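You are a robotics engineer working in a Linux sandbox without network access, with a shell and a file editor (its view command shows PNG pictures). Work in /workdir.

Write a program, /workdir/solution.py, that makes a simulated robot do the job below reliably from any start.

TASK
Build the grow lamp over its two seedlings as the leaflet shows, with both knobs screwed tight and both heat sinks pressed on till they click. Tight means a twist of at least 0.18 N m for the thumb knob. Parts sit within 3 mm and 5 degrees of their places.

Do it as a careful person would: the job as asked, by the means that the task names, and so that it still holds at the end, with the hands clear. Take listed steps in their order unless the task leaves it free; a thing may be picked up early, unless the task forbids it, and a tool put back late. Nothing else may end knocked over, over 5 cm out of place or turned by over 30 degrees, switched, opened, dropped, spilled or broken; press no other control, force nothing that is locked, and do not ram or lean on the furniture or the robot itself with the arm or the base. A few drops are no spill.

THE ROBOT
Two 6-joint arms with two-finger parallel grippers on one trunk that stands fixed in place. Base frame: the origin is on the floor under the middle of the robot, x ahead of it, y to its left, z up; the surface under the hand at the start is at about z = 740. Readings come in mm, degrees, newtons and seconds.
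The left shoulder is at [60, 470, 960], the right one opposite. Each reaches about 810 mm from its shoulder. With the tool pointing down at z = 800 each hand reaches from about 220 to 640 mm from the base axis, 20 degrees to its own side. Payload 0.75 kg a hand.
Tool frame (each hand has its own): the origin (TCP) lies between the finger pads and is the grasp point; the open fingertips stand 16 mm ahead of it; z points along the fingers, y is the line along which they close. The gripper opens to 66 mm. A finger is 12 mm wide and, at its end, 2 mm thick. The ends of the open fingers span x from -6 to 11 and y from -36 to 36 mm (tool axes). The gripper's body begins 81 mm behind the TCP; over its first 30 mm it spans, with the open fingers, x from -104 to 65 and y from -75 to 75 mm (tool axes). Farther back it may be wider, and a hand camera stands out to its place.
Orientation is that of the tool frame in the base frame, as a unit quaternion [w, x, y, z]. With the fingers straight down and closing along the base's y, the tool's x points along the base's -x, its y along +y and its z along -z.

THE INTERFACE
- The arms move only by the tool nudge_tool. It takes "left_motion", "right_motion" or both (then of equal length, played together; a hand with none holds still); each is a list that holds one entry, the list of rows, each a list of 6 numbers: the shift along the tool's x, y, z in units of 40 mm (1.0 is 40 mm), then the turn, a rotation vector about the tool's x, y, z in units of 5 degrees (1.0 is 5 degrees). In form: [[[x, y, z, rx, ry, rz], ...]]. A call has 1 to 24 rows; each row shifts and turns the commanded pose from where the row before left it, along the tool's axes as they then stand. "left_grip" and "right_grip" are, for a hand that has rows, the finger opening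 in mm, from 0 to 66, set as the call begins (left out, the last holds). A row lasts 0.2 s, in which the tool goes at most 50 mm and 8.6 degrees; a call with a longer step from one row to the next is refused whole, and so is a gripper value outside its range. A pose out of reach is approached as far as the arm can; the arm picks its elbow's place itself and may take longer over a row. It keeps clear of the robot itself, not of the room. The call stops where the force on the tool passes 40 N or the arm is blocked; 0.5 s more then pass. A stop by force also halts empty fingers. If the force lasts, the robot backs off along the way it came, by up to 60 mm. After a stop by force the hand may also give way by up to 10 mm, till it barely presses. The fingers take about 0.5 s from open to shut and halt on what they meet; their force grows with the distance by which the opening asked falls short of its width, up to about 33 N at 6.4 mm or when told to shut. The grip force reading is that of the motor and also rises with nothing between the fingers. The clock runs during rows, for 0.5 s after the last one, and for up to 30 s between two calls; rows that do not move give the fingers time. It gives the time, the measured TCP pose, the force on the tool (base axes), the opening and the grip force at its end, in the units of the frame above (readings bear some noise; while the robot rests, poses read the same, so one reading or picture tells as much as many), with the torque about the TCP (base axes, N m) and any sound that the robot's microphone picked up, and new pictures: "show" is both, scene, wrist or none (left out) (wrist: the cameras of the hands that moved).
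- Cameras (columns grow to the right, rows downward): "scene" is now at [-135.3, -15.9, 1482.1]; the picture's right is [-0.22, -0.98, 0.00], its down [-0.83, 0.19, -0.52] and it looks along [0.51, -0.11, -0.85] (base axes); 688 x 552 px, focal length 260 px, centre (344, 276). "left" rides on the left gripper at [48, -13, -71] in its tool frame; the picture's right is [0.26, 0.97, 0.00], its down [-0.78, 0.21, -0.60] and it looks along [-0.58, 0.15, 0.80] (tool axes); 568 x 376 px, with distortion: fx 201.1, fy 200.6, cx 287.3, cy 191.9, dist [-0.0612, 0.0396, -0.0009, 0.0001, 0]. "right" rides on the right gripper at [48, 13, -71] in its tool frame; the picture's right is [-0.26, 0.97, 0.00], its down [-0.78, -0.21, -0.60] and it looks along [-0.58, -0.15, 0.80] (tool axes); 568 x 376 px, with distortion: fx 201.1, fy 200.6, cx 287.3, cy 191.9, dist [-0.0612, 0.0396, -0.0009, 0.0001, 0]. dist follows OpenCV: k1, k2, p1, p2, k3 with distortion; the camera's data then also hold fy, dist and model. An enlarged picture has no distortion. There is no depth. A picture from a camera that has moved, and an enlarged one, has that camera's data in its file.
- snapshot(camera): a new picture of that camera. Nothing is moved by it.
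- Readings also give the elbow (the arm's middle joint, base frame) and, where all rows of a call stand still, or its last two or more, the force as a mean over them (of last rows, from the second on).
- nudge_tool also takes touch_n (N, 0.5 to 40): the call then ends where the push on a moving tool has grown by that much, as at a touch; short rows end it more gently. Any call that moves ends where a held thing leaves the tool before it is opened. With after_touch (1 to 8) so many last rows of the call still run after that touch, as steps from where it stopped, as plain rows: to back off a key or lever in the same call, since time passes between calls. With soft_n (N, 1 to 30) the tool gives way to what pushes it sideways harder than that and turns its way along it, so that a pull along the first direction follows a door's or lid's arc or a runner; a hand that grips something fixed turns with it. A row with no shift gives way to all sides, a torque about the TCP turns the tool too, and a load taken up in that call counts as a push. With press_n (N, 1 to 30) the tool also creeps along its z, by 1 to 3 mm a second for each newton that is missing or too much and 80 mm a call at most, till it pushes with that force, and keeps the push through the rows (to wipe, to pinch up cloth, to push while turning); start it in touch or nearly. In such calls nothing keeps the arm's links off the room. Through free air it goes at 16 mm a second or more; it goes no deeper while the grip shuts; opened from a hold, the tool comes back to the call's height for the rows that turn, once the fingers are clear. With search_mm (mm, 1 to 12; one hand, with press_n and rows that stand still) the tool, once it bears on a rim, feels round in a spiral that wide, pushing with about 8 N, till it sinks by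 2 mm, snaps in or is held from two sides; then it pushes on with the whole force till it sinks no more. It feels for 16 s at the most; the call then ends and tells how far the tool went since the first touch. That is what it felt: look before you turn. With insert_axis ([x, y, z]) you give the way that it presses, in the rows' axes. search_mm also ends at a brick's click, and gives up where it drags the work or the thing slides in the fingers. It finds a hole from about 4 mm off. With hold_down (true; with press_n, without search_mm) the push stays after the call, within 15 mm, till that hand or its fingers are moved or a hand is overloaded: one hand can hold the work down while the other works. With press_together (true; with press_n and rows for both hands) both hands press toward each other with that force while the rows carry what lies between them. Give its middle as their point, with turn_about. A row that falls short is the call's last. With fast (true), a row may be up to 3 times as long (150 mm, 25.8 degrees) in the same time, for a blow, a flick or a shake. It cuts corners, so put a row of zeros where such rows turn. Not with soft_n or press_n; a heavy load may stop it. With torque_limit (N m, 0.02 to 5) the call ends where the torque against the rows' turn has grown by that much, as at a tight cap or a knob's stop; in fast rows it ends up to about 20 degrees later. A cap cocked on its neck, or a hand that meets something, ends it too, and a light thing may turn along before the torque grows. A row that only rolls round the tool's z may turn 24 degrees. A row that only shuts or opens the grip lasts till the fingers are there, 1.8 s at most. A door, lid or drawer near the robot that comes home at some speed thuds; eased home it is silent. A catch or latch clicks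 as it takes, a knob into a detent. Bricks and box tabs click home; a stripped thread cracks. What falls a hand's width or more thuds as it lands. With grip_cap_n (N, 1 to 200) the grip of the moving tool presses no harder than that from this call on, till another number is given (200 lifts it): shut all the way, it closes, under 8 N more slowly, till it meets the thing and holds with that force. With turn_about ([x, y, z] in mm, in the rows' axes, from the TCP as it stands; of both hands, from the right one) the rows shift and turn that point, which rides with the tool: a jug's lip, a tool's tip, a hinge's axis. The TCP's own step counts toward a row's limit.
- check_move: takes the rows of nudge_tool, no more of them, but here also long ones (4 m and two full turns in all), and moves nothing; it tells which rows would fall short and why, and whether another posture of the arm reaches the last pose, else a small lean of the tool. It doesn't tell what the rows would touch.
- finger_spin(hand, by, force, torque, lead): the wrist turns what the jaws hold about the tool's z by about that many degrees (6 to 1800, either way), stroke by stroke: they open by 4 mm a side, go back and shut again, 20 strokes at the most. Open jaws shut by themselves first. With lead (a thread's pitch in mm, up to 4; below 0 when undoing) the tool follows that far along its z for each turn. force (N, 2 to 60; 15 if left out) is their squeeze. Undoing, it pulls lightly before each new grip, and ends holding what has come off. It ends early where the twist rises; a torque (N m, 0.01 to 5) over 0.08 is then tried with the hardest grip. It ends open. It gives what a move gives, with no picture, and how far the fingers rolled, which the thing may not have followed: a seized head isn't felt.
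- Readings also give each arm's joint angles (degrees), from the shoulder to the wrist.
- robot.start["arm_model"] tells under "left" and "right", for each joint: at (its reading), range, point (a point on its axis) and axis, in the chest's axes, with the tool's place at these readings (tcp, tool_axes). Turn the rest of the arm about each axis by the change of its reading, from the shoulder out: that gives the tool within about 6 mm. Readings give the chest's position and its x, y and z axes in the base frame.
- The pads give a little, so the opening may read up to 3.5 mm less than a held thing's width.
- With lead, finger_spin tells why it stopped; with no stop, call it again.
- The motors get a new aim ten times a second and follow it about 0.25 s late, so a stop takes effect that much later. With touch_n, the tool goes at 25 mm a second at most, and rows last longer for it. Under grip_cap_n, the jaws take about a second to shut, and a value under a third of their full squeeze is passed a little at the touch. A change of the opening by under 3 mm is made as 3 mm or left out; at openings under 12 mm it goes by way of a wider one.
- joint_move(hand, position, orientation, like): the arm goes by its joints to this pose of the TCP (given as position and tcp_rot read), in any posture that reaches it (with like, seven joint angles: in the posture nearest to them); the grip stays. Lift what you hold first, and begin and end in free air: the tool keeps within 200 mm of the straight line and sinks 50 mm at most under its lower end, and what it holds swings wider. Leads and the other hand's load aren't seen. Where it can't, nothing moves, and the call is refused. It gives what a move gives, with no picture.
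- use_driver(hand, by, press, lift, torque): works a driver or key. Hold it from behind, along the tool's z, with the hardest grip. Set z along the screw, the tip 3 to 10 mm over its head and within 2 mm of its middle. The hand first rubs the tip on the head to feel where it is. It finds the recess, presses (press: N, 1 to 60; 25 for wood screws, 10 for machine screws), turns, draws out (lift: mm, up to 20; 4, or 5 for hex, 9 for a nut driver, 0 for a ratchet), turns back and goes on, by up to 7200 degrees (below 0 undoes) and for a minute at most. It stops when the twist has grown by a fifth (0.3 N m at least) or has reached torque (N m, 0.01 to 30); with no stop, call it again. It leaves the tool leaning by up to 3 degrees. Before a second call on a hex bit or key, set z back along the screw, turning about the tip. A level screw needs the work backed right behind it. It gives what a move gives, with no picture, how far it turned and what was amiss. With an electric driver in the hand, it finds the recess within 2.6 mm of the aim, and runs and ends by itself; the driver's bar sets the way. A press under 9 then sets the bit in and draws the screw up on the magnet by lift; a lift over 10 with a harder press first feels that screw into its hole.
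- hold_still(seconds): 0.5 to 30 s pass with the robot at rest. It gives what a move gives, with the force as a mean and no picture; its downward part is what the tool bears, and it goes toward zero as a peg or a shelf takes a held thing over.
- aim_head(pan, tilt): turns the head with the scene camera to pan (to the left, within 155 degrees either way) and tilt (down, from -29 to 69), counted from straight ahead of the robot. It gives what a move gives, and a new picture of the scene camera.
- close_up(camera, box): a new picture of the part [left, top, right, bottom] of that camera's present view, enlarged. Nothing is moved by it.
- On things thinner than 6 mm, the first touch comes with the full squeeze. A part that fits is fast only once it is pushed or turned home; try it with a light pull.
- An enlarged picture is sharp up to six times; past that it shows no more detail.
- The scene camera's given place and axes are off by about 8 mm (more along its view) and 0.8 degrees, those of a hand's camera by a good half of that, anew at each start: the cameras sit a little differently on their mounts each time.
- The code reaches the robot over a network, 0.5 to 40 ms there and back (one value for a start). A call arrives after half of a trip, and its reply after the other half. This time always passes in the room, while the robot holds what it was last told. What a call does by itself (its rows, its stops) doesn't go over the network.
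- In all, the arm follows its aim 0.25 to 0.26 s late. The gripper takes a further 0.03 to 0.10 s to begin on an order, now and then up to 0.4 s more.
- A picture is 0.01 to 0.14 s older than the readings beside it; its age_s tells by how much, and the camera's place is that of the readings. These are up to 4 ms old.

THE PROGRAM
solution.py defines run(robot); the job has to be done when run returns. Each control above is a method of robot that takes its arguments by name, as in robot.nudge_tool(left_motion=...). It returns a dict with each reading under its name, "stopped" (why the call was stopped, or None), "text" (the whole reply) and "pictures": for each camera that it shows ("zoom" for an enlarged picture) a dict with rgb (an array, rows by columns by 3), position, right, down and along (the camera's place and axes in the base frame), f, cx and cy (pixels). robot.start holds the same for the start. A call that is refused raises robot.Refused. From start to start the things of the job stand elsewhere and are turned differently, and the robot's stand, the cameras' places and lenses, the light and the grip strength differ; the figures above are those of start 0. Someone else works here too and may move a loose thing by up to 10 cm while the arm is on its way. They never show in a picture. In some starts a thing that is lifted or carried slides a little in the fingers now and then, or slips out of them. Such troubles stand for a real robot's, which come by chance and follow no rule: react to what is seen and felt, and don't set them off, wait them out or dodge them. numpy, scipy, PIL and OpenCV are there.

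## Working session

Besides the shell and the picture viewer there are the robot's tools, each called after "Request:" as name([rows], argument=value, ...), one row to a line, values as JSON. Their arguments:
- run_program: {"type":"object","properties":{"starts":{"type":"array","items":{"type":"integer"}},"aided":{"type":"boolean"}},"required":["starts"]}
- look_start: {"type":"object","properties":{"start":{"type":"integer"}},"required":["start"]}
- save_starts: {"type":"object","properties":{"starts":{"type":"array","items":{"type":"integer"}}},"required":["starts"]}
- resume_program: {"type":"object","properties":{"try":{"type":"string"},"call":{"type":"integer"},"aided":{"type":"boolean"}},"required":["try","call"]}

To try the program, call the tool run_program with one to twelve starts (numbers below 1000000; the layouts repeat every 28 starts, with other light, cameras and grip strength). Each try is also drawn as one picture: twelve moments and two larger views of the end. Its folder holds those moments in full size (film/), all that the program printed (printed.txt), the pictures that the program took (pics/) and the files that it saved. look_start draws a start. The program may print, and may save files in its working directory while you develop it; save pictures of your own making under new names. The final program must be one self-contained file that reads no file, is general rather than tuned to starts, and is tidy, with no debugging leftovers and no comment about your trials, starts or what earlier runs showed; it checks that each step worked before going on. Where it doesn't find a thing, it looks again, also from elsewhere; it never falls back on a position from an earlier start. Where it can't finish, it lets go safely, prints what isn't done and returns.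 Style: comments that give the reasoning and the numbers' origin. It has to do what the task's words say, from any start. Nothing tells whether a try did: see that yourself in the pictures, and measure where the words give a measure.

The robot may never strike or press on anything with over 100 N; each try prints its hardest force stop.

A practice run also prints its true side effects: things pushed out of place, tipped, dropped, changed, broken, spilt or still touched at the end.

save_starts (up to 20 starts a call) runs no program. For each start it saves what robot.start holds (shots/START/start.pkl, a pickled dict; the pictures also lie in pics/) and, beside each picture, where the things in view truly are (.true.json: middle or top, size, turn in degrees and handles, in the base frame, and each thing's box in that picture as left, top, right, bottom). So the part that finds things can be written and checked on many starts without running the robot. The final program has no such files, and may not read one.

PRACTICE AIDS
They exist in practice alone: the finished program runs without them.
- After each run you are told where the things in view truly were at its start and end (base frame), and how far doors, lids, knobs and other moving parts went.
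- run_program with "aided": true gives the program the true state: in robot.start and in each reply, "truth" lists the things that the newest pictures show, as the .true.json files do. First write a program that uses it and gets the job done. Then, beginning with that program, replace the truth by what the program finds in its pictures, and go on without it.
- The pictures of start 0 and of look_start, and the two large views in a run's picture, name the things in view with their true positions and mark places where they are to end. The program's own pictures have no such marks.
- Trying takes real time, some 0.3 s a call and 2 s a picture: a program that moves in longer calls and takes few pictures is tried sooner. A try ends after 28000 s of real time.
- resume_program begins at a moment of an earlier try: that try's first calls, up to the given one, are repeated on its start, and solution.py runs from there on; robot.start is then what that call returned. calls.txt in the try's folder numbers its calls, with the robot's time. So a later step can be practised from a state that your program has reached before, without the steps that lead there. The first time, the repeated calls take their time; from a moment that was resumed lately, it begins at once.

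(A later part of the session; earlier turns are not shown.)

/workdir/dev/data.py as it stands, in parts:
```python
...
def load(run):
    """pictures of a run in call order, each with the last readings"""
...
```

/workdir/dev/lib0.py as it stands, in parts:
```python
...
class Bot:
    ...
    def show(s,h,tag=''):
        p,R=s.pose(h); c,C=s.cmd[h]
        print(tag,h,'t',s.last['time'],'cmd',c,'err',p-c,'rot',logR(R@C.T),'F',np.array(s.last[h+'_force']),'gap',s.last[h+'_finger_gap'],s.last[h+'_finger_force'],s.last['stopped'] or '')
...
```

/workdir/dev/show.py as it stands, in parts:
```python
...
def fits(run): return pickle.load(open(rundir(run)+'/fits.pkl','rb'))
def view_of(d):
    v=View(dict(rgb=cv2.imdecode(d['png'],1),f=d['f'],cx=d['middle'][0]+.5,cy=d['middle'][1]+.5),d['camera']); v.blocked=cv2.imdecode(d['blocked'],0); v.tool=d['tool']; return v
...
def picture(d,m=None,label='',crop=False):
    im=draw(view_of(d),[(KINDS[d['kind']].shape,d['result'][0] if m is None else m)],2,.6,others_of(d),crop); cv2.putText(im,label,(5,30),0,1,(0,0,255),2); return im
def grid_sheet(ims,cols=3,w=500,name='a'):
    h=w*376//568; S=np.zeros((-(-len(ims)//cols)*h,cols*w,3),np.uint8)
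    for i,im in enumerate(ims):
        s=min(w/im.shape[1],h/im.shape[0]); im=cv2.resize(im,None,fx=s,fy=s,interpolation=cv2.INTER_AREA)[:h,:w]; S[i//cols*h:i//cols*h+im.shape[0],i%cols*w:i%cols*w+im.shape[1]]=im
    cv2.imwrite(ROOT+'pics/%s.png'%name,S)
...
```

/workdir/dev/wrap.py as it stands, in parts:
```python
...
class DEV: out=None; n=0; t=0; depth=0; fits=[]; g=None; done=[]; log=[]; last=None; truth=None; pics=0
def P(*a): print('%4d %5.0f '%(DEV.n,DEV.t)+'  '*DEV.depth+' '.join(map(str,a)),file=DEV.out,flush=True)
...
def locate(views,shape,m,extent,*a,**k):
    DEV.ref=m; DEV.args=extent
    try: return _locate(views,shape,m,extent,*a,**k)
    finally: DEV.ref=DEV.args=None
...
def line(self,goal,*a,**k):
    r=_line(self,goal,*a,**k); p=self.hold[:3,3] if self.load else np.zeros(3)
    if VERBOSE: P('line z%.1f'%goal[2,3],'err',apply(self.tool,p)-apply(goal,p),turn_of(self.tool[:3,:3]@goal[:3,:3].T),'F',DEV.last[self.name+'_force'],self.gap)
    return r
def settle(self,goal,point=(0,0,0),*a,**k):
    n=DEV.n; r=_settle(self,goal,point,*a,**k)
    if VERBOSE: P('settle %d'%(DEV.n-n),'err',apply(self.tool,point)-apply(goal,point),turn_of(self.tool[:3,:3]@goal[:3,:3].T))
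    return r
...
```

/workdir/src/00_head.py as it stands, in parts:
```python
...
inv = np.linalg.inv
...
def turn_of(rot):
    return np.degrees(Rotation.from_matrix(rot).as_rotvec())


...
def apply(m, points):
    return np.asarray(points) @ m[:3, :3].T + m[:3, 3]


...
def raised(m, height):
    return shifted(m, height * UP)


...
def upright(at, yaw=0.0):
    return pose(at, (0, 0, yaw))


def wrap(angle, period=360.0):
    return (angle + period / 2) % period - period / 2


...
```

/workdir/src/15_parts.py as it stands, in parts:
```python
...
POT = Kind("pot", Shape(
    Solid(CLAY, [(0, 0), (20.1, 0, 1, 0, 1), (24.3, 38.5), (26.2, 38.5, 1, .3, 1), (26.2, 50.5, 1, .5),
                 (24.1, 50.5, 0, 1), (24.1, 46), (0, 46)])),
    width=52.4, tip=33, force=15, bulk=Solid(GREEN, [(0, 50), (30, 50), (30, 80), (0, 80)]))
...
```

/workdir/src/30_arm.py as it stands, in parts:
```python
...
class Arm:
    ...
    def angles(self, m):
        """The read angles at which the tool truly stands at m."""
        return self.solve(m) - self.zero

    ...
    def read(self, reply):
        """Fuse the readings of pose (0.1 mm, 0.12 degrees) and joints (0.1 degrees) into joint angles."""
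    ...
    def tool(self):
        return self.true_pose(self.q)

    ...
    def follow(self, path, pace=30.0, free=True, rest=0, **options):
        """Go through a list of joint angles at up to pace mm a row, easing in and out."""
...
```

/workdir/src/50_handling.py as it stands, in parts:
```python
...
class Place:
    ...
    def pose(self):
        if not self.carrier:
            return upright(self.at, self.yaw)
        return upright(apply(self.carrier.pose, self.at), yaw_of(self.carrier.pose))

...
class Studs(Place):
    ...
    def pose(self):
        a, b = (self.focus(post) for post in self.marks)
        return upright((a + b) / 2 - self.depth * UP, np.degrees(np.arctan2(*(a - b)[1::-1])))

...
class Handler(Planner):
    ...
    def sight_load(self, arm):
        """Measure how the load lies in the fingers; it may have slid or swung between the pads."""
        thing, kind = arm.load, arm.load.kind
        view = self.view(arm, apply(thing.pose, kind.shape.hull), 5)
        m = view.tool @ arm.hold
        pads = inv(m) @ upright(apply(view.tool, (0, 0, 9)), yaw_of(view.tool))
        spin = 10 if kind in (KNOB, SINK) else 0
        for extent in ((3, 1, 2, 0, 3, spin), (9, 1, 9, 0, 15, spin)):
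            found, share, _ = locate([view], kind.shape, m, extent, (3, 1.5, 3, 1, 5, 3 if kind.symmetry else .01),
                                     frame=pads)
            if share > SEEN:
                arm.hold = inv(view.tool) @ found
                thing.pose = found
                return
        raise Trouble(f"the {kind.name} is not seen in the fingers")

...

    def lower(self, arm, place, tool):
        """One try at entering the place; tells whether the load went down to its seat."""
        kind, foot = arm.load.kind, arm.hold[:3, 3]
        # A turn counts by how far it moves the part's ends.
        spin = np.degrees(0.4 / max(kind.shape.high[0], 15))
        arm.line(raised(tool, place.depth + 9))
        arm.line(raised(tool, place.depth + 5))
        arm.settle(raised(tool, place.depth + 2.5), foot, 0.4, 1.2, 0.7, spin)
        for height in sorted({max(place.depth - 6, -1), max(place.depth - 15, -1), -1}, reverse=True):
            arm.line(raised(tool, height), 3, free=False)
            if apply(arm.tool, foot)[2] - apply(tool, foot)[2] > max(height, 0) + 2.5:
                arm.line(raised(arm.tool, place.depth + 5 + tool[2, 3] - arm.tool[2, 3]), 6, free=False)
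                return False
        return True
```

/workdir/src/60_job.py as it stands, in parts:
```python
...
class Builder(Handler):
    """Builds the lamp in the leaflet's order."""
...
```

```bash
cd /workdir && cat dev/wrap.py dev/show.py dev/base.py build.sh dev/d5.py dev/d6.py
```

```text
# ================================================================ development wrapper
import pickle, time, base64, zlib, traceback, functools
np.set_printoptions(precision=2, suppress=True, linewidth=220)
KINDS={k.name:k for k in (BASE,SAUCER,BAR,POST,POT,SHADE,MODULE,KNOB,SINK,HOLDER)}
NAMES={'lamp base':BASE,'pot saucer':SAUCER,'lamp bar':BAR,'square post':POST,'seedling pot':POT,'lamp shade':SHADE,'light module':MODULE,'thumb knob':KNOB,'heat sink':SINK,'post holder':HOLDER}
class DEV: out=None; n=0; t=0; depth=0; fits=[]; g=None; done=[]; log=[]; last=None; truth=None; pics=0
def P(*a): print('%4d %5.0f '%(DEV.n,DEV.t)+'  '*DEV.depth+' '.join(map(str,a)),file=DEV.out,flush=True)
def v6(m): return np.r_[m[:3,3],turn_of(m[:3,:3])]
def kname(shape): return next((k.name for k in KINDS.values() if k.shape is shape),'?')
def brief(x):
    if isinstance(x,Arm): return x.name[0].upper()
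    if isinstance(x,Thing): return '%s%s'%(x.kind.name,x.at.round().astype(int))
    if isinstance(x,Kind): return x.name
    if isinstance(x,Place): return ('place' if x.carrier else 'spot')+str(x.pose[:3,3].round().astype(int))
    if isinstance(x,np.ndarray) and x.shape==(4,4): return str(x[:3,3].round(1))
    if isinstance(x,(tuple,list)): return '('+','.join(map(brief,x))+')'
    if isinstance(x,float): return '%.2f'%x
    return str(x)
def traced(cls,name,inline=False):
    f=getattr(cls,name)
    @functools.wraps(f)
    def w(self,*a,**k):
        if not inline: P(name,*map(brief,a))
        DEV.depth+=1
        try: r=f(self,*a,**k)
        except Trouble as e:
            if not hasattr(e,'told'): e.told=1; P('TROUBLE',e)
            raise
        finally: DEV.depth-=1
        if inline: P(name,*map(brief,a),'->',brief(r))
        elif r is False: P('-> False')
        return r
    setattr(cls,name,w)
_call=Rig.call
def call(self,name,**k):
    DEV.n+=1; r=_call(self,name,**k)
    if 'time' in r: DEV.t=r['time']
    if 'left_position' in r: DEV.last=r
    DEV.log.append((name,k,{a:b for a,b in r.items() if a!='pictures'},[(a.q.copy(),a.aim) for a in self.arms]))
    extra=[l for l in r.get('text','').split('\n') if re.search('sound|reach|left the',l) and 'none' not in l.lower()]
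    if r.get('stopped') or extra: P('!!',name,r.get('stopped'),extra)
    return r
Rig.call=call
_fit=fit
def fit(views,shape,start,freedom,spans=(2.5,1.5,1.,.7),others=(),prior=None,frame=np.eye(4)):
    r=_fit(views,shape,start,freedom,spans,others,prior,frame); ref=getattr(DEV,'ref',None); ref=start if ref is None else ref
    i=len(DEV.fits); v=views[0]
    if hasattr(v,'tool'):
        P('fit#%d %s %.2f'%(i,kname(shape),r[1]),r[0][:3,3],'yaw %.1f tilt %.1f'%(yaw_of(r[0]),tilt_of(r[0])),'d',v6(inv(ref@frame)@r[0]@frame).round(1))
        DEV.fits.append(dict(n=DEV.n,png=cv2.imencode('.png',v.rgb)[1],blocked=cv2.imencode('.png',v.blocked)[1],f=v.f,middle=v.middle,camera=v.camera,tool=v.tool,kind=kname(shape),ref=ref,start=start,args=getattr(DEV,'args',None),freedom=freedom,others=[(kname(s),m) for s,m in others],frame=frame,result=r))
    return r
_locate=locate
def locate(views,shape,m,extent,*a,**k):
    DEV.ref=m; DEV.args=extent
    try: return _locate(views,shape,m,extent,*a,**k)
    finally: DEV.ref=DEV.args=None
_line,_settle,_grip=Arm.line,Arm.settle,Arm.grip
def line(self,goal,*a,**k):
    r=_line(self,goal,*a,**k); p=self.hold[:3,3] if self.load else np.zeros(3)
    if VERBOSE: P('line z%.1f'%goal[2,3],'err',apply(self.tool,p)-apply(goal,p),turn_of(self.tool[:3,:3]@goal[:3,:3].T),'F',DEV.last[self.name+'_force'],self.gap)
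    return r
def settle(self,goal,point=(0,0,0),*a,**k):
    n=DEV.n; r=_settle(self,goal,point,*a,**k)
    if VERBOSE: P('settle %d'%(DEV.n-n),'err',apply(self.tool,point)-apply(goal,point),turn_of(self.tool[:3,:3]@goal[:3,:3].T))
    return r
def grip(self,*a,**k):
    r=_grip(self,*a,**k)
    if VERBOSE: P('grip',a,r,DEV.last[self.name+'_finger_force'])
    return r
Arm.line,Arm.settle,Arm.grip=line,settle,grip
for n_ in TRACED:
    if hasattr(Builder,n_): traced(Builder,n_)
for n_ in ('plan','sits'): traced(Builder,n_,True)
def state(g):
    return dict(n=DEV.n,things=[{**t.__dict__,'kind':t.kind.name} for t in g.things],done=list(DEV.done),
        rig={k:v for k,v in g.__dict__.items() if k not in('robot','arms','things')},
        arms=[{**{k:v for k,v in a.__dict__.items() if k!='rig'},'lens':{**a.lens,'rgb':0*a.lens['rgb']},'load':g.things.index(a.load) if a.load else None} for a in g.arms])
def checkpoint(g,tag):
    open('cp_%s.bin'%tag,'wb').write(zlib.compress(pickle.dumps(state(g)))); P('CHECKPOINT',tag,'call',DEV.n)
def restore(robot,s):
    g=Builder.__new__(Builder); g.robot=robot; g.__dict__.update(s['rig']); g.things=[]; g.arms=[]
    for d in s['things']:
        t=Thing.__new__(Thing); t.__dict__.update(d); t.kind=KINDS[d['kind']]; g.things.append(t)
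    for d in s['arms']:
        a=Arm.__new__(Arm); a.__dict__.update(d); a.rig=g; a.load=None if d['load'] is None else g.things[d['load']]; g.arms.append(a)
    DEV.n=s['n']; DEV.replay=list(s['done']); DEV.done=list(s['done']); DEV.last=robot.start
    return g
_mount=Builder.mount
def mount(self,kind,*a,**k):
    if getattr(DEV,'replay',None): return self.things[DEV.replay.pop(0)]
    if len(DEV.done)>=STOP_AFTER: raise StopIteration
    t=_mount(self,kind,*a,**k); DEV.done.append(self.things.index(t)); checkpoint(self,len(DEV.done)); return t
Builder.mount=mount
def true_things(g):
    r=g.call('snapshot',camera='scene'); return r.get('truth') or []
def run(robot):
    DEV.out=open('out.txt','w'); DEV.n=0; DEV.fits=[]; DEV.done=[]; DEV.log=[]; DEV.depth=0; DEV.replay=None; t0=time.process_time()
    try:
        if STATE: g=restore(robot,pickle.loads(zlib.decompress(base64.b64decode(STATE))))
        else:
            g=Builder(robot); begin(g); checkpoint(g,0)
        DEV.g=g; experiment(g)
    except StopIteration: pass
    except Exception as e:
        P('END',traceback.format_exc() if not isinstance(e,Trouble) else e); print('FAILED',repr(e))
    finally:
        P('cpu %.0f'%(time.process_time()-t0)); pickle.dump(DEV.fits,open('fits.pkl','wb')); pickle.dump(DEV.log,open('log.pkl','wb')); DEV.out.close()
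def begin(g):
    T=g.robot.start['truth']
    g.things=[Thing(NAMES[t['name']],upright((*t['centre'][:2],t['foot_top_z'][0]),t['yaw'])) for t in T if t['name'] in NAMES]
    B=g.all(BASE)[0]; X,Y=np.meshgrid(*[MAP_CORNER[i]+CELL*np.arange(MAP_SIZE[i]) for i in(0,1)],indexing='ij')
    g.clutter[np.hypot(X-B.at[0]-40,Y-B.at[1]+450)<60]=840; g.table_edge=np.maximum(X-(B.at[0]-175),0)
    for a in g.arms: g.park(a)
    g.call('aim_head',pan=0,tilt=48)
    for box in((130,130,370,322),(318,130,558,322),(224,130,464,322)): g.call('close_up',camera='scene',box=list(box))
    d=g.calibrate(B); P('base',v6(B.pose))
    for a in g.arms: P(a.name,a.zero,v6(a.mount@inv(a.nominal_mount)))
def experiment(g): g.build()
# show.py run i j k... : overlays of fits
exec(open('/workdir/dev/base.py').read()); exec(src('15'))
KINDS={k.name:k for k in (BASE,SAUCER,BAR,POST,POT,SHADE,MODULE,KNOB,SINK,HOLDER)}
def rundir(r): return sorted(glob.glob(ROOT+'runs/%s*'%r))[0]
def fits(run): return pickle.load(open(rundir(run)+'/fits.pkl','rb'))
def view_of(d):
    v=View(dict(rgb=cv2.imdecode(d['png'],1),f=d['f'],cx=d['middle'][0]+.5,cy=d['middle'][1]+.5),d['camera']); v.blocked=cv2.imdecode(d['blocked'],0); v.tool=d['tool']; return v
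def others_of(d): return [(KINDS[k].shape,m) for k,m in d['others']]
def picture(d,m=None,label='',crop=False):
    im=draw(view_of(d),[(KINDS[d['kind']].shape,d['result'][0] if m is None else m)],2,.6,others_of(d),crop); cv2.putText(im,label,(5,30),0,1,(0,0,255),2); return im
def grid_sheet(ims,cols=3,w=500,name='a'):
    h=w*376//568; S=np.zeros((-(-len(ims)//cols)*h,cols*w,3),np.uint8)
    for i,im in enumerate(ims):
        s=min(w/im.shape[1],h/im.shape[0]); im=cv2.resize(im,None,fx=s,fy=s,interpolation=cv2.INTER_AREA)[:h,:w]; S[i//cols*h:i//cols*h+im.shape[0],i%cols*w:i%cols*w+im.shape[1]]=im
    cv2.imwrite(ROOT+'pics/%s.png'%name,S)
if __name__=='__main__':
    F=fits(sys.argv[1]); I=list(map(int,sys.argv[2:])); ims=[picture(F[i],label='%d %.2f'%(i,F[i]['result'][1])) for i in I]
    grid_sheet(ims,*((2,720) if len(I)<=4 else (3,500)))
import sys,pickle,glob,json,os
ROOT='/workdir/'
def src(*names):
    return ''.join(open(f).read() for n in names for f in sorted(glob.glob(ROOT+'src/%s*.py'%n)))
exec(src('00','10','20','30')); exec(open(ROOT+'dev/stub.py').read())
import data
from scipy.spatial import cKDTree
class Fake:
    def __init__(s,n=0): s.start=pickle.load(open(ROOT+'shots/%d/start.pkl'%n,'rb'))
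def truth(n): return json.load(open(ROOT+'shots/%d/pics/000_scene.true.json'%n))['things']
def rig0():
    g=Rig0(Fake(0)); R,L=g.arms['right'],g.arms['left']
    R.zero=np.array([-0.62,0.08,-0.17,1.75,0.34,-0.05]); L.zero=np.array([-0.15,0.39,-0.33,0.51,-0.34,-2.33])
    R.mount=R.mount@pose((3.85,2.17,1.84),(.1,.58,.01)); L.mount=L.mount@pose((0,0,0))
    R.mount=pose((3.85,2.17,1.84),(.1,.58,.01))@R.nominal_mount; L.mount=pose((-3.12,1.02,-3.02),(-.12,.02,.07))@L.nominal_mount
    return g
def views_of(run):
    g=rig0(); out={}
    for d in data.load(ROOT+'runs/'+run):
        if d['kind']!='zoom' or d['cam']=='scene': continue
        for a in g.arms.values(): a.read(d['read'])
        a=g.arms[d['cam']]; p=dict(d['pic'],rgb=cv2.imread(d['file'])[...,::-1].copy())
        v=View(p,a.tool@a.mount); v.tools={h:b.tool for h,b in g.arms.items()}; v.cam=d['cam']; v.gaps={h:b.gap for h,b in g.arms.items()}
        out[int(d['file'].split('/')[-1][:3])]=v
    return out
def draw(v,items,k=2,gamma=0.6,others=(),crop=True):
    im=(255*(v.rgb[...,::-1]/255.)**gamma).astype(np.uint8); im[v.blocked>0]=im[v.blocked>0]*.7+(0,0,50)
    im=cv2.resize(im,None,fx=k,fy=k,interpolation=cv2.INTER_CUBIC); U=[]
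    for shape,m in items:
        e,uv,n=v.outline(shape,m,others); U.append(uv)
        for p,h in zip(uv,e.hue): cv2.circle(im,tuple(np.round(((p+.5)*k-.5)*16).astype(int)),16,(0,255,0) if h.any() else (0,255,255),-1,cv2.LINE_AA,4)
    U=np.vstack(U)
    if crop and len(U):
        a=np.maximum((U.min(0)-15)*k,0).astype(int); b=((U.max(0)+15)*k).astype(int); im=im[a[1]:b[1],a[0]:b[0]]
    return im
def sheet(ims,name='a',cols=3,cell=460):
    rows=-(-len(ims)//cols); S=np.zeros((rows*cell,cols*cell,3),np.uint8)
    for i,im in enumerate(ims):
        s=cell/max(im.shape[:2]); im=cv2.resize(im,None,fx=s,fy=s,interpolation=cv2.INTER_AREA if s<1 else cv2.INTER_CUBIC)[:cell,:cell]
        S[i//cols*cell:i//cols*cell+im.shape[0],i%cols*cell:i%cols*cell+im.shape[1]]=im
    cv2.imwrite(ROOT+'pics/%s.png'%name,S)
def fit_dims(make,D,obs,free,spans=(1.5,1,.7,.5,.4,.4),prior=1.0):
    """obs: list of [view,pose,freedom]; refines dims D[k] for k in free and the poses"""
    D0=dict(D)
    for sp in spans:
        S=make(D); Sd=[make({**D,k:D[k]+.03}) for k in free]; n=len(free); N=n+6*len(obs)
        A=np.zeros((N,N)); b=np.zeros(N)
        for i,k in enumerate(free): A[i,i]+=1/prior**2; b[i]-=(D[k]-D0[k])/prior**2
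        for j,o in enumerate(obs):
            v,m,fr=o[:3]; e,uv,nm=v.outline(S,m); span=max(2,sp*v.scale(m[:3,3])); off,st=v.find_edges(e,uv,nm,span); eye=apply(inv(m),v.camera[:3,3])
            J=np.zeros((len(uv),N))
            for i,s in enumerate(Sd):
                q=s.edges(eye).at; d,ix=cKDTree(q).query(e.at); J[:,i]=np.where(d<.1,((v.pixels(apply(m,q[ix]))-uv)*nm).sum(1)/.03,0)
            for i,d in enumerate(.01*np.eye(6)): J[:,n+6*j+i]=((v.pixels(apply(m@pose(d[:3],d[3:]),e.at))-uv)*nm).sum(1)/.01
            w=edge_weights(e,off,st,2*span)/(.5*span)**2
            A+=J.T@(w[:,None]*J); b+=J.T@(w*off); s=slice(n+6*j,n+6*j+6); A[s,s]+=np.diag(1/np.square(fr,dtype=float))
        x=np.linalg.solve(A,b)
        for i,k in enumerate(free): D[k]+=x[i]
        for j,o in enumerate(obs): o[1]=o[1]@pose(x[n+6*j:n+6*j+3],x[n+6*j+3:n+6*j+6])
    sd=np.sqrt(np.diag(inv(A)))
    print({k:'%.2f+-%.2f'%(D[k],sd[i]) for i,k in enumerate(free)})
#!/bin/bash
# build.sh [final] | [-s checkpoint.bin] [-n stop_after] [-q] [extra.py]
cd /workdir
if [ "$1" = final ]; then cat src/*.py > solution.py; exit; fi
S=""; N=99; V=True; X=""
while [ $# -gt 0 ]; do case $1 in -s) S=$(base64 -w0 $2); python3 -c "import pickle,zlib;print('resume at call',pickle.loads(zlib.decompress(open('$2','rb').read()))['n'])"; shift;; -n) N=$2; shift;; -q) V=False;; *) X=$1;; esac; shift; done
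{ cat src/*.py; echo; echo "STATE='$S'; STOP_AFTER=$N; VERBOSE=$V; TRACED='mount pick put lower let_go find_again calibrate screw press draw_nearer recover survey set_upright'.split()"; cat dev/wrap.py $X; } > solution.py
python3 -c "exec(open('solution.py').read())"
exec(open('base.py').read()); exec(src('15','40'))
NAMES={'lamp base':BASE,'pot saucer':SAUCER,'lamp bar':BAR,'square post':POST,'seedling pot':POT,'lamp shade':SHADE,'light module':MODULE,'thumb knob':KNOB,'heat sink':SINK,'post holder':HOLDER}
def world(n):
    g=Rig(Fake(n))
    g.things=[Thing(NAMES[t['name']],upright((*t['centre'][:2],t['foot_top_z'][0]),t['yaw'])) for t in truth(n) if t['name'] in NAMES]
    return g
if __name__=='__main__':
  for n in (0,14,27):
    g=world(n); print(len(g.things),len(BODY))
    for a in g.arms:
        t=time.time(); V=g.vantages(a,g.all(BASE)[0].at+15*UP,7); print(time.time()-t)
        for m in V:
            t=time.time(); p=g.route(a,m); a.q=p[-1]; print(a.q.round(),m[:3,3].round(),len(p),max(a.true_pose(q)[2,3] for q in p).round(),'%.2f'%(time.time()-t))
exec(open('d5.py').read().split("if __name__")[0]); exec(src('50')); Rig=Handler
def fake_clutter(g):
    B=g.all(BASE)[0]; X,Y=np.meshgrid(*[MAP_CORNER[i]+CELL*np.arange(MAP_SIZE[i]) for i in(0,1)],indexing='ij')
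    g.clutter[np.hypot(X-B.at[0]-40,Y-B.at[1]+450)<60]=840
    g.table_edge=np.maximum(X-(B.at[0]-175),0)
for n in map(int,sys.argv[1:]):
    g=world(n); fake_clutter(g); B=g.all(BASE)[0]; o='%2d '%n; t0=time.time()
    def do(kind,place):
        global o
        T=[t for t in g.all(kind) if not t.fitted]
        if not T: o+=' NONE'; return Thing(kind,place.pose)
        (c,a,g1,p,g2),t=min(((g.plan(t,place),t) for t in T),key=lambda x:x[0][0])
        if c==np.inf: o+=' %s:XXX'%kind.name[:3]
        else:
            o+=' %s:%s%d'%(kind.name[:3],a.name[0],g1[1])+('@%d'%g1[2] if g1[2] else '')
            if p is not place:
                t.pose=p.pose@upright((0,0,0),g2[0]-g1[0]); c,a,g1,p,g2=g.plan(t,place); o+='>%s%d'%(a.name[0],g1[1])+('' if p is place else '!')
            if kind is KNOB: o+='/%d'%g.strokes(a,place.pose,g.grips(a,kind,place.pose,g.ground(t),30))[g2]
        t.pose=place.pose; t.fitted=True; return t
    S=do(SAUCER,Place(B,(0,0,PLATE),6))
    for s in(1,-1): do(POT,Place(S,(s*HOLE,0,2.5),10))
    P=[do(POST,Place(B,(s*STUD,0,PLATE),23.5)) for s in(1,-1)]
    R=do(BAR,Studs(P))
    for s in(1,-1): do(KNOB,Place(R,(s*STUD,0,14),10))
    H=[do(SHADE,Place(R,(s*HOLE,0,-12),26)) for s in(1,-1)]
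    for h in H: do(MODULE,Place(h,(0,0,36),8))
    for h in H: do(SINK,Place(h,(0,0,37),17))
    print(o,'%.0fs'%(time.time()-t0),flush=True)
```

View /workdir/start0/pics/000_scene.png

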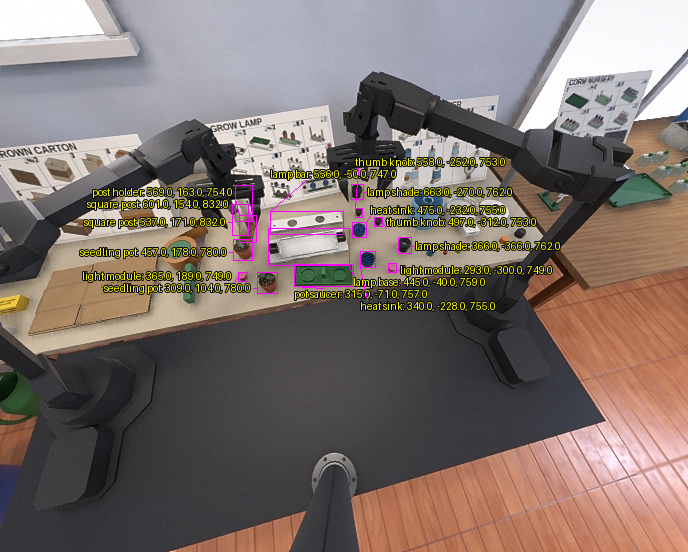

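```bash
cd /workdir && python3 dev/show.py 011 15 21 22 24 25 26
```

```text
(no output)
```

View /workdir/pics/a.png

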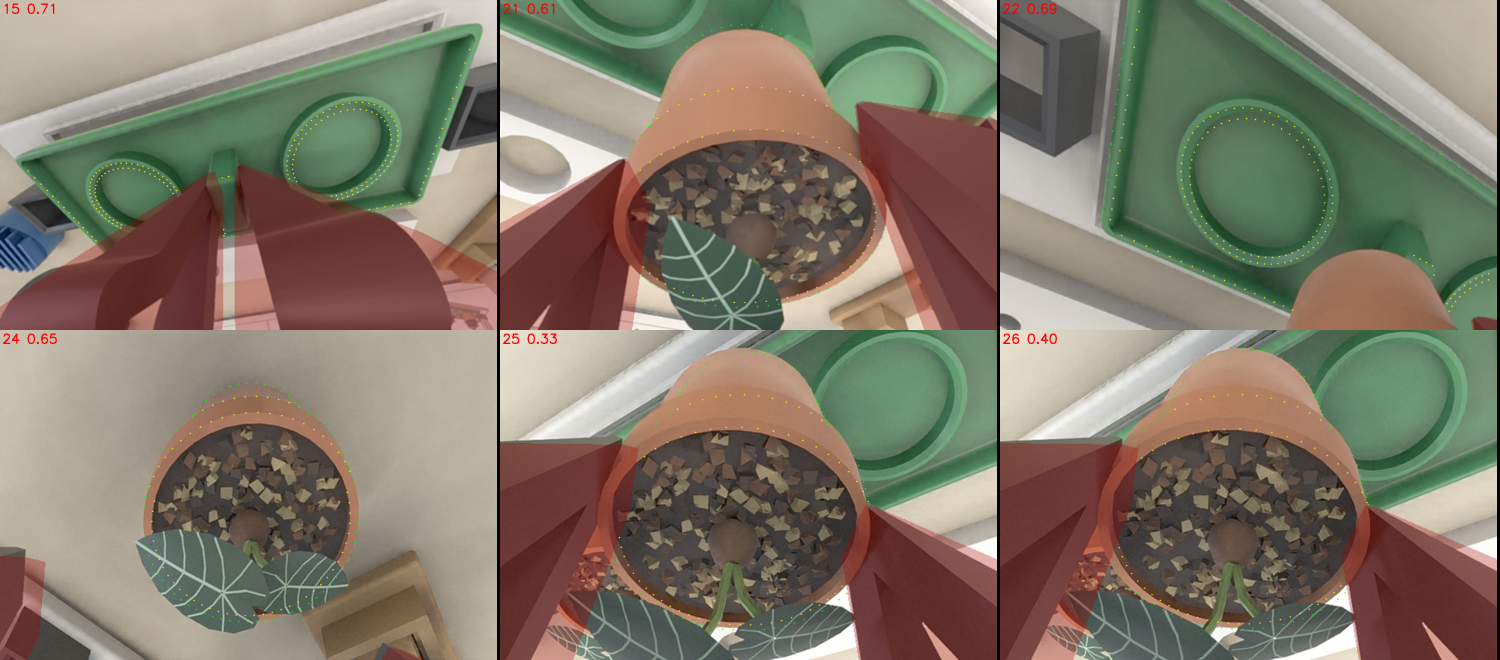

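```bash
cd /workdir && cat > dev/t1.py <<'E'
exec(open('/workdir/dev/show.py').read().split("if __name__")[0])
np.set_printoptions(precision=2,suppress=True,linewidth=200)
F=fits('011'); ims=[]
for i in (21,25):
    d=F[i]; v=view_of(d)
    for ext,fr in (((3,1,2,0,3,0),(3,1.5,3,1,5,.01)),((3,3,2,0,3,0),(3,3,3,1,5,.01))):
        m,s,c=locate([v],POT.shape,d['ref'],ext,fr,frame=d['frame'])
        x=inv(d['ref']@d['frame'])@m@d['frame']
        print(i,s,x[:3,3],turn_of(x[:3,:3]),'in tool',(inv(v.tool)@m)[:3,3],np.sqrt(np.diag(c)))
        ims.append(picture(d,m,'%.2f'%s))
grid_sheet(ims,2,720)
E
python3 dev/t1.py
```

```text
21 0.6068796068796067 [ 0.13 -0.32  0.62] [ 0.02 -0.14 -0.  ] in tool [ 3.51 -0.05 46.28] [0.11 0.05 0.1  0.18 0.16 0.01]
21 0.6068796068796067 [ 0.14 -0.32  0.63] [ 0.   -0.14 -0.  ] in tool [ 3.52 -0.04 46.28] [0.11 0.05 0.1  0.18 0.16 0.01]
25 0.3282182438192668 [-0.23  1.32 -1.78] [ 0.11 -0.32  0.  ] in tool [ 6.87 -1.26 51.43] [0.15 0.11 0.2  0.3  0.27 0.01]
25 0.726027397260274 [ 1.32  3.15 -0.92] [ 0.18 -0.23 -0.  ] in tool [ 8.2  -3.12 50.34] [0.07 0.05 0.11 0.19 0.16 0.01]
```

View /workdir/pics/a.png

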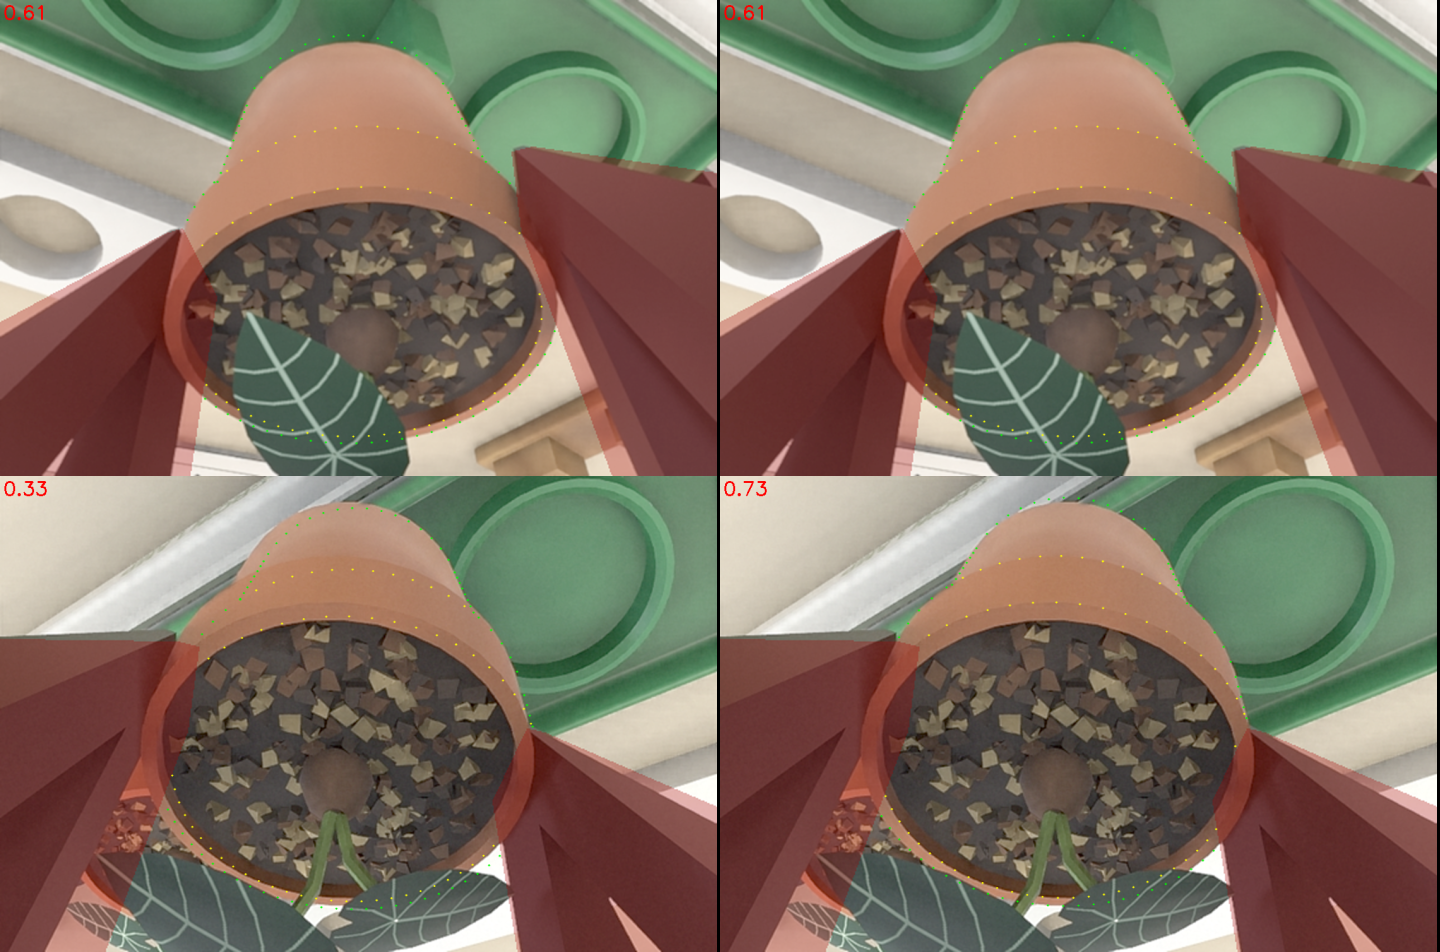

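```bash
cd /workdir && python3 - <<'E'
import re
p='src/50_handling.py'; s=open(p).read()
s=s.replace("""for extent in ((3, 1, 2, 0, 3, spin), (9, 1, 9, 0, 15, spin)):
            found, share, _ = locate([view], kind.shape, m, extent, (3, 1.5, 3, 1, 5, 3 if kind.symmetry else .01),""","""for extent in ((3, 4, 2, 0, 3, spin), (9, 4, 9, 0, 15, spin)):
            found, share, _ = locate([view], kind.shape, m, extent, (3, 3, 3, 1, 5, 3 if kind.symmetry else .01),""")
i=s.index("    def lower(self")
s=s[:i]+'''    def lower(self, arm, place, tool):
        """One try at entering the place; tells whether the load went down to its seat."""
        kind, foot = arm.load.kind, arm.hold[:3, 3]
        per_mm = np.degrees(1 / max(kind.shape.high[0], 15))  # a turn counts by how far it moves the part's ends
        arm.line(raised(tool, place.depth + 9))
        arm.line(raised(tool, place.depth + 5))
        arm.settle(raised(tool, place.depth + 2.5), foot, 0.5, 1.5, 0.7, 0.5 * per_mm, 4)
        for height in sorted({max(place.depth - 5, -1), max(place.depth - 14, -1), -1}, reverse=True):
            goal = raised(tool, height)
            arm.line(goal, 3, free=False)
            # The joints' springs press it on with a few newtons; circling a little lets it find the opening.
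            for radius in (0.8, 1.5, 2.3, None):
                if apply(arm.tool, foot)[2] - apply(tool, foot)[2] < max(height, 0) + 2.3:
                    break
                if not radius:
                    arm.line(raised(arm.tool, place.depth + 5 + tool[2, 3] - arm.tool[2, 3]), 6, free=False)
                    return False
                self.stir(arm, goal, radius, 0.5 * radius * per_mm * kind.keyed)
        return True

    def stir(self, arm, tool, radius, twist):
        """Take the load once round a small level circle, twisting it to and fro, and back to the middle."""
        middle = pose(apply(tool, arm.hold[:3, 3]))
        path = [middle @ upright((radius * np.cos(a), radius * np.sin(a), 0), twist * np.sin(2.5 * a)) @ inv(middle) @ tool
                for a in np.linspace(0, 2.4 * np.pi, 16)]
        arm.follow([arm.angles(m) for m in [tool, *path, tool]], 0.6 + 0.45 * radius, free=False)
'''
open(p,'w').write(s)
p='dev/wrap.py'; s=open(p).read()
s=s.replace("for n_ in TRACED:","""_stir=Builder.stir
def stir(self,arm,goal,radius,*a):
    n=DEV.n; _stir(self,arm,goal,radius,*a); p=arm.hold[:3,3]
    if VERBOSE: P('stir %.1f'%radius,'err',apply(arm.tool,p)-apply(goal,p),turn_of(arm.tool[:3,:3]@goal[:3,:3].T),'F',DEV.last[arm.name+'_force'])
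Builder.stir=stir
for n_ in TRACED:""")
open(p,'w').write(s)
E
grep -l joint_move runs/*/calls.txt; ./build.sh -s runs/011_start0/cp_2.bin
```

```text
resume at call 144
```

Request:
resume_program(try="011_start0", call=144, aided=true)

```text
start 0: the program ran to its end; ended at 237 s after 33 calls; force stops 0; side effects: gl post0 is still touched; picture: runs/012_start0/film.png
truly, at the start (base frame, mm): lamp base middle [445.0, -40.0, 759.0], turned -90.0 degrees; pot saucer middle [315.0, -71.0, 757.0], turned -102.0 degrees; lamp bar middle [556.0, -50.0, 747.0], turned -91.0 degrees; square post middle [537.0, 171.0, 832.0], turned -104.0 degrees; seedling pot middle [309.0, 104.0, 780.0], turned 62.0 degrees; lamp shade middle [663.0, -270.0, 762.0], turned -71.0 degrees; light module middle [365.0, 189.0, 749.0], turned 5.0 degrees; square post middle [601.0, 154.0, 832.0], turned -104.0 degrees; seedling pot middle [457.0, 178.0, 780.0], turned -167.0 degrees; lamp shade middle [366.0, -366.0, 762.0], turned 135.0 degrees; light module middle [293.0, -300.0, 749.0], turned 141.0 degrees; thumb knob middle [497.0, -312.0, 753.0], turned 81.0 degrees; heat sink middle [475.0, -232.0, 755.0], turned -110.0 degrees; thumb knob middle [558.0, -252.0, 753.0], turned 113.0 degrees; heat sink middle [340.0, -228.0, 755.0], turned 150.0 degrees; post holder middle [569.0, 163.0, 754.0], turned -104.0 degrees
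truly, at the end (base frame, mm): lamp base middle [445.0, -40.0, 759.0], turned -90.0 degrees; pot saucer middle [445.0, -39.0, 771.0], turned -90.0 degrees; lamp bar middle [556.0, -50.0, 747.0], turned -91.0 degrees; square post middle [536.0, 168.0, 860.0], turned -103.0 degrees; seedling pot middle [446.0, -92.0, 798.0], turned 45.0 degrees; lamp shade middle [663.0, -270.0, 762.0], turned -71.0 degrees; light module middle [365.0, 189.0, 749.0], turned 5.0 degrees; square post middle [601.0, 155.0, 832.0], turned -104.0 degrees; seedling pot middle [445.0, 13.0, 798.0], turned -149.0 degrees; lamp shade middle [366.0, -366.0, 762.0], turned 135.0 degrees; light module middle [293.0, -300.0, 749.0], turned 141.0 degrees; thumb knob middle [497.0, -312.0, 753.0], turned 81.0 degrees; heat sink middle [475.0, -232.0, 755.0], turned -110.0 degrees; thumb knob middle [558.0, -252.0, 753.0], turned 113.0 degrees; heat sink middle [340.0, -228.0, 755.0], turned 150.0 degrees; post holder middle [569.0, 163.0, 754.0], turned -104.0 degrees
truly, parts that move: brown carton right bottom flap turns from 90 (shut) to 0 (open) degrees: -0 at the start, -0 to -0 on the way, -0 at the end
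FAILED Refused('row 15 steps farther than a row can; nothing moved')
```

```bash
cd /workdir && cut -c1-170 runs/012_start0/out.txt
```

```text
 144     0 mount pot place[451  10 757]
 144     0   plan pot[457 178 740] place[451  10 757] -> (3.83,L,(105,10,0),place[451  10 757],(45,10,0))
 144     0   pick L pot[457 178 740] (105,10,0)
 147   199     fit#0 pot 0.66 [459.68 176.58 738.9 ] yaw -167.0 tilt 0.3 d [-2.3  2.  -1.1  0.2  0.2  0. ]
 148   200     line z841.7 err [-0.83 -1.24  0.53] [-0.02  0.22  0.02] F [-8.2, 5.4, 0.8] 66.0
 148   200     settle 0 err [-0.83 -1.24  2.53] [-0.02  0.22  0.02]
 149   202     line z792.7 err [ 0.71 -0.54  0.65] [ 0.08 -0.06  0.11] F [2.9, -1.0, 3.7] 66.0
 150   203     settle 1 err [ 0.22 -0.34  0.42] [0.18 0.06 0.12]
 151   205     grip (0, 15, 4) 51.5 13.1
 152   206     line z818.3 err [-0.57  1.97 -4.18] [ 0.56  0.3  -0.16] F [-0.4, 1.1, -6.3] 51.5
 152   206   put L place[451  10 757] (45,10,0)
 154   210     fit#1 pot 0.70 [414.37 -24.8  795.22] yaw -150.1 tilt 1.1 d [ 1.5  3.  -1.1 -0.1 -0.   0. ]
 155   210     fit#2 saucer 0.79 [447.61 -41.56 755.57] yaw -90.1 tilt 0.5 d [-0.5 -2.9  1.1  0.4  0.   0.1]
 155   210     lower L place[448  10 758] [450.1  12.5 808.7]
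 156   212       line z827.7 err [-0.99 -0.46 -1.66] [-0.03  0.1  -0.13] F [12.1, -14.3, -2.2] 51.5
 157   213       line z823.7 err [0.76 0.61 0.32] [ 0.05 -0.29  0.1 ] F [3.0, -3.2, 2.7] 51.5
 161   216       settle 4 err [ 0.57 -1.42  3.03] [-0.12 -0.1  -0.04]
 162   218       line z813.7 err [-2.13  2.03 -2.2 ] [ 0.4   0.47 -0.05] F [1.9, -3.4, 3.1] 51.5
 163   219       line z807.7 err [-1.6   1.72 -0.7 ] [ 0.22  0.31 -0.05] F [-1.7, 2.9, 3.2] 51.5
 163   219   let_go L pot
 165   221     grip (66.0,) 66.0 0.1
 166   223     line z865.6 err [-0.71  2.48 -3.41] [0.7  0.38 0.1 ] F [-0.6, 1.2, -4.8] 66.0
 167   223     fit#3 pot 0.67 [446.68  11.64 757.01] yaw -150.1 tilt 0.3 d [-0.3  0.9  0.7  0.3 -0.1  0. ]
 167   223   sits L pot[447  12 757] place[448  10 758] -> True
 167   223 CHECKPOINT 3 call 167
 167   223 mount post place[ 449 -161  755]
 167   223   plan post[537 171 750] place[ 449 -161  755] -> (6.89,L,(90,0,0),spot[320   0 740],(270,0,0))
 167   223   plan post[601 154 750] place[ 449 -161  755] -> (inf,R,None,place[ 449 -161  755],None)
 167   223   pick L post[537 171 750] (90,0,0)
 169   228     fit#4 post 0.82 [540.52 168.63 750.15] yaw -102.2 tilt 0.3 d [ 1.5  4.   0.2 -0.1  0.2  1.8]
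 170   229     line z936.2 err [-0.17  0.87 -1.51] [ 0.36  0.05 -0.07] F [-15.8, 10.3, -4.6] 40.0
 170   229     settle 0 err [-0.17  0.87  0.49] [ 0.36  0.05 -0.07]
 171   232     line z875.2 err [-0.86 -0.8  -2.01] [-0.05  0.25  0.17] F [-3.2, 1.8, 1.4] 40.0
 174   234     settle 3 err [-0.34 -0.51 -0.61] [-0.03  0.06 -0.31]
 175   235     grip (0, 200, 4) 19.0 33.5
 176   237     line z899.3 err [-0.5   0.06 -2.17] [-0.03  0.17  0.06] F [-1.8, 0.3, -6.3] 19.0
 176   237   put L spot[320   0 740] (270,0,0)
 177   237 END Traceback (most recent call last):
  File "solution.py", line 1353, in run
    DEV.g=g; experiment(g)
             ~~~~~~~~~~^^^
  File "solution.py", line 1369, in experiment
    def experiment(g): g.build()
                       ~~~~~~~^^
  File "solution.py", line 1241, in build
    posts = [self.mount(POST, Place(base, (side * STUD, 0, PLATE), 38 - PLATE)) for side in sides]
             ~~~~~~~~~~^^^^^^^^^^^^^^^^^^^^^^^^^^^^^^^^^^^^^^^^^^^^^^^^^^^^^^^^
  File "solution.py", line 1343, in mount
    t=_mount(self,kind,*a,**k); DEV.done.append(self.things.index(t)); checkpoint(self,len(DEV.done)); return t
  File "solution.py", line 1271, in w
    try: r=f(self,*a,**k)
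           ~^^^^^^^^^^^^^
  File "solution.py", line 1222, in mount
    self.put(arm, target, end)
    ~~~~~~~~^^^^^^^^^^^^^^^^^^
  File "solution.py", line 1271, in w
    try: r=f(self,*a,**k)
           ~^^^^^^^^^^^^^
  File "solution.py", line 1166, in put
    self.travel(arm, self.peek(arm, place, seated()))
    ~~~~~~~~~~~^^^^^^^^^^^^^^^^^^^^^^^^^^^^^^^^^^^^^^
  File "solution.py", line 810, in travel
    stop = arm.follow(self.route(arm, goal), 35)
  File "solution.py", line 665, in follow
    stop = self.send(aims + aims[-1:] * rest, **options)
  File "solution.py", line 635, in send
    reply = self.rig.call("nudge_tool", **{self.name + "_motion": [rows], self.name + "_grip": self.opening},
                          **options)
  File "solution.py", line 1282, in call
    DEV.n+=1; r=_call(self,name,**k)
                ~~~~~^^^^^^^^^^^^^^^
  File "solution.py", line 747, in call
    reply = getattr(self.robot, name)(**arguments)
    return self._answer()
           ~~~~~~~~~~~~^^
Refused: row 15 steps farther than a row can; nothing moved

 177   237 cpu 3
```

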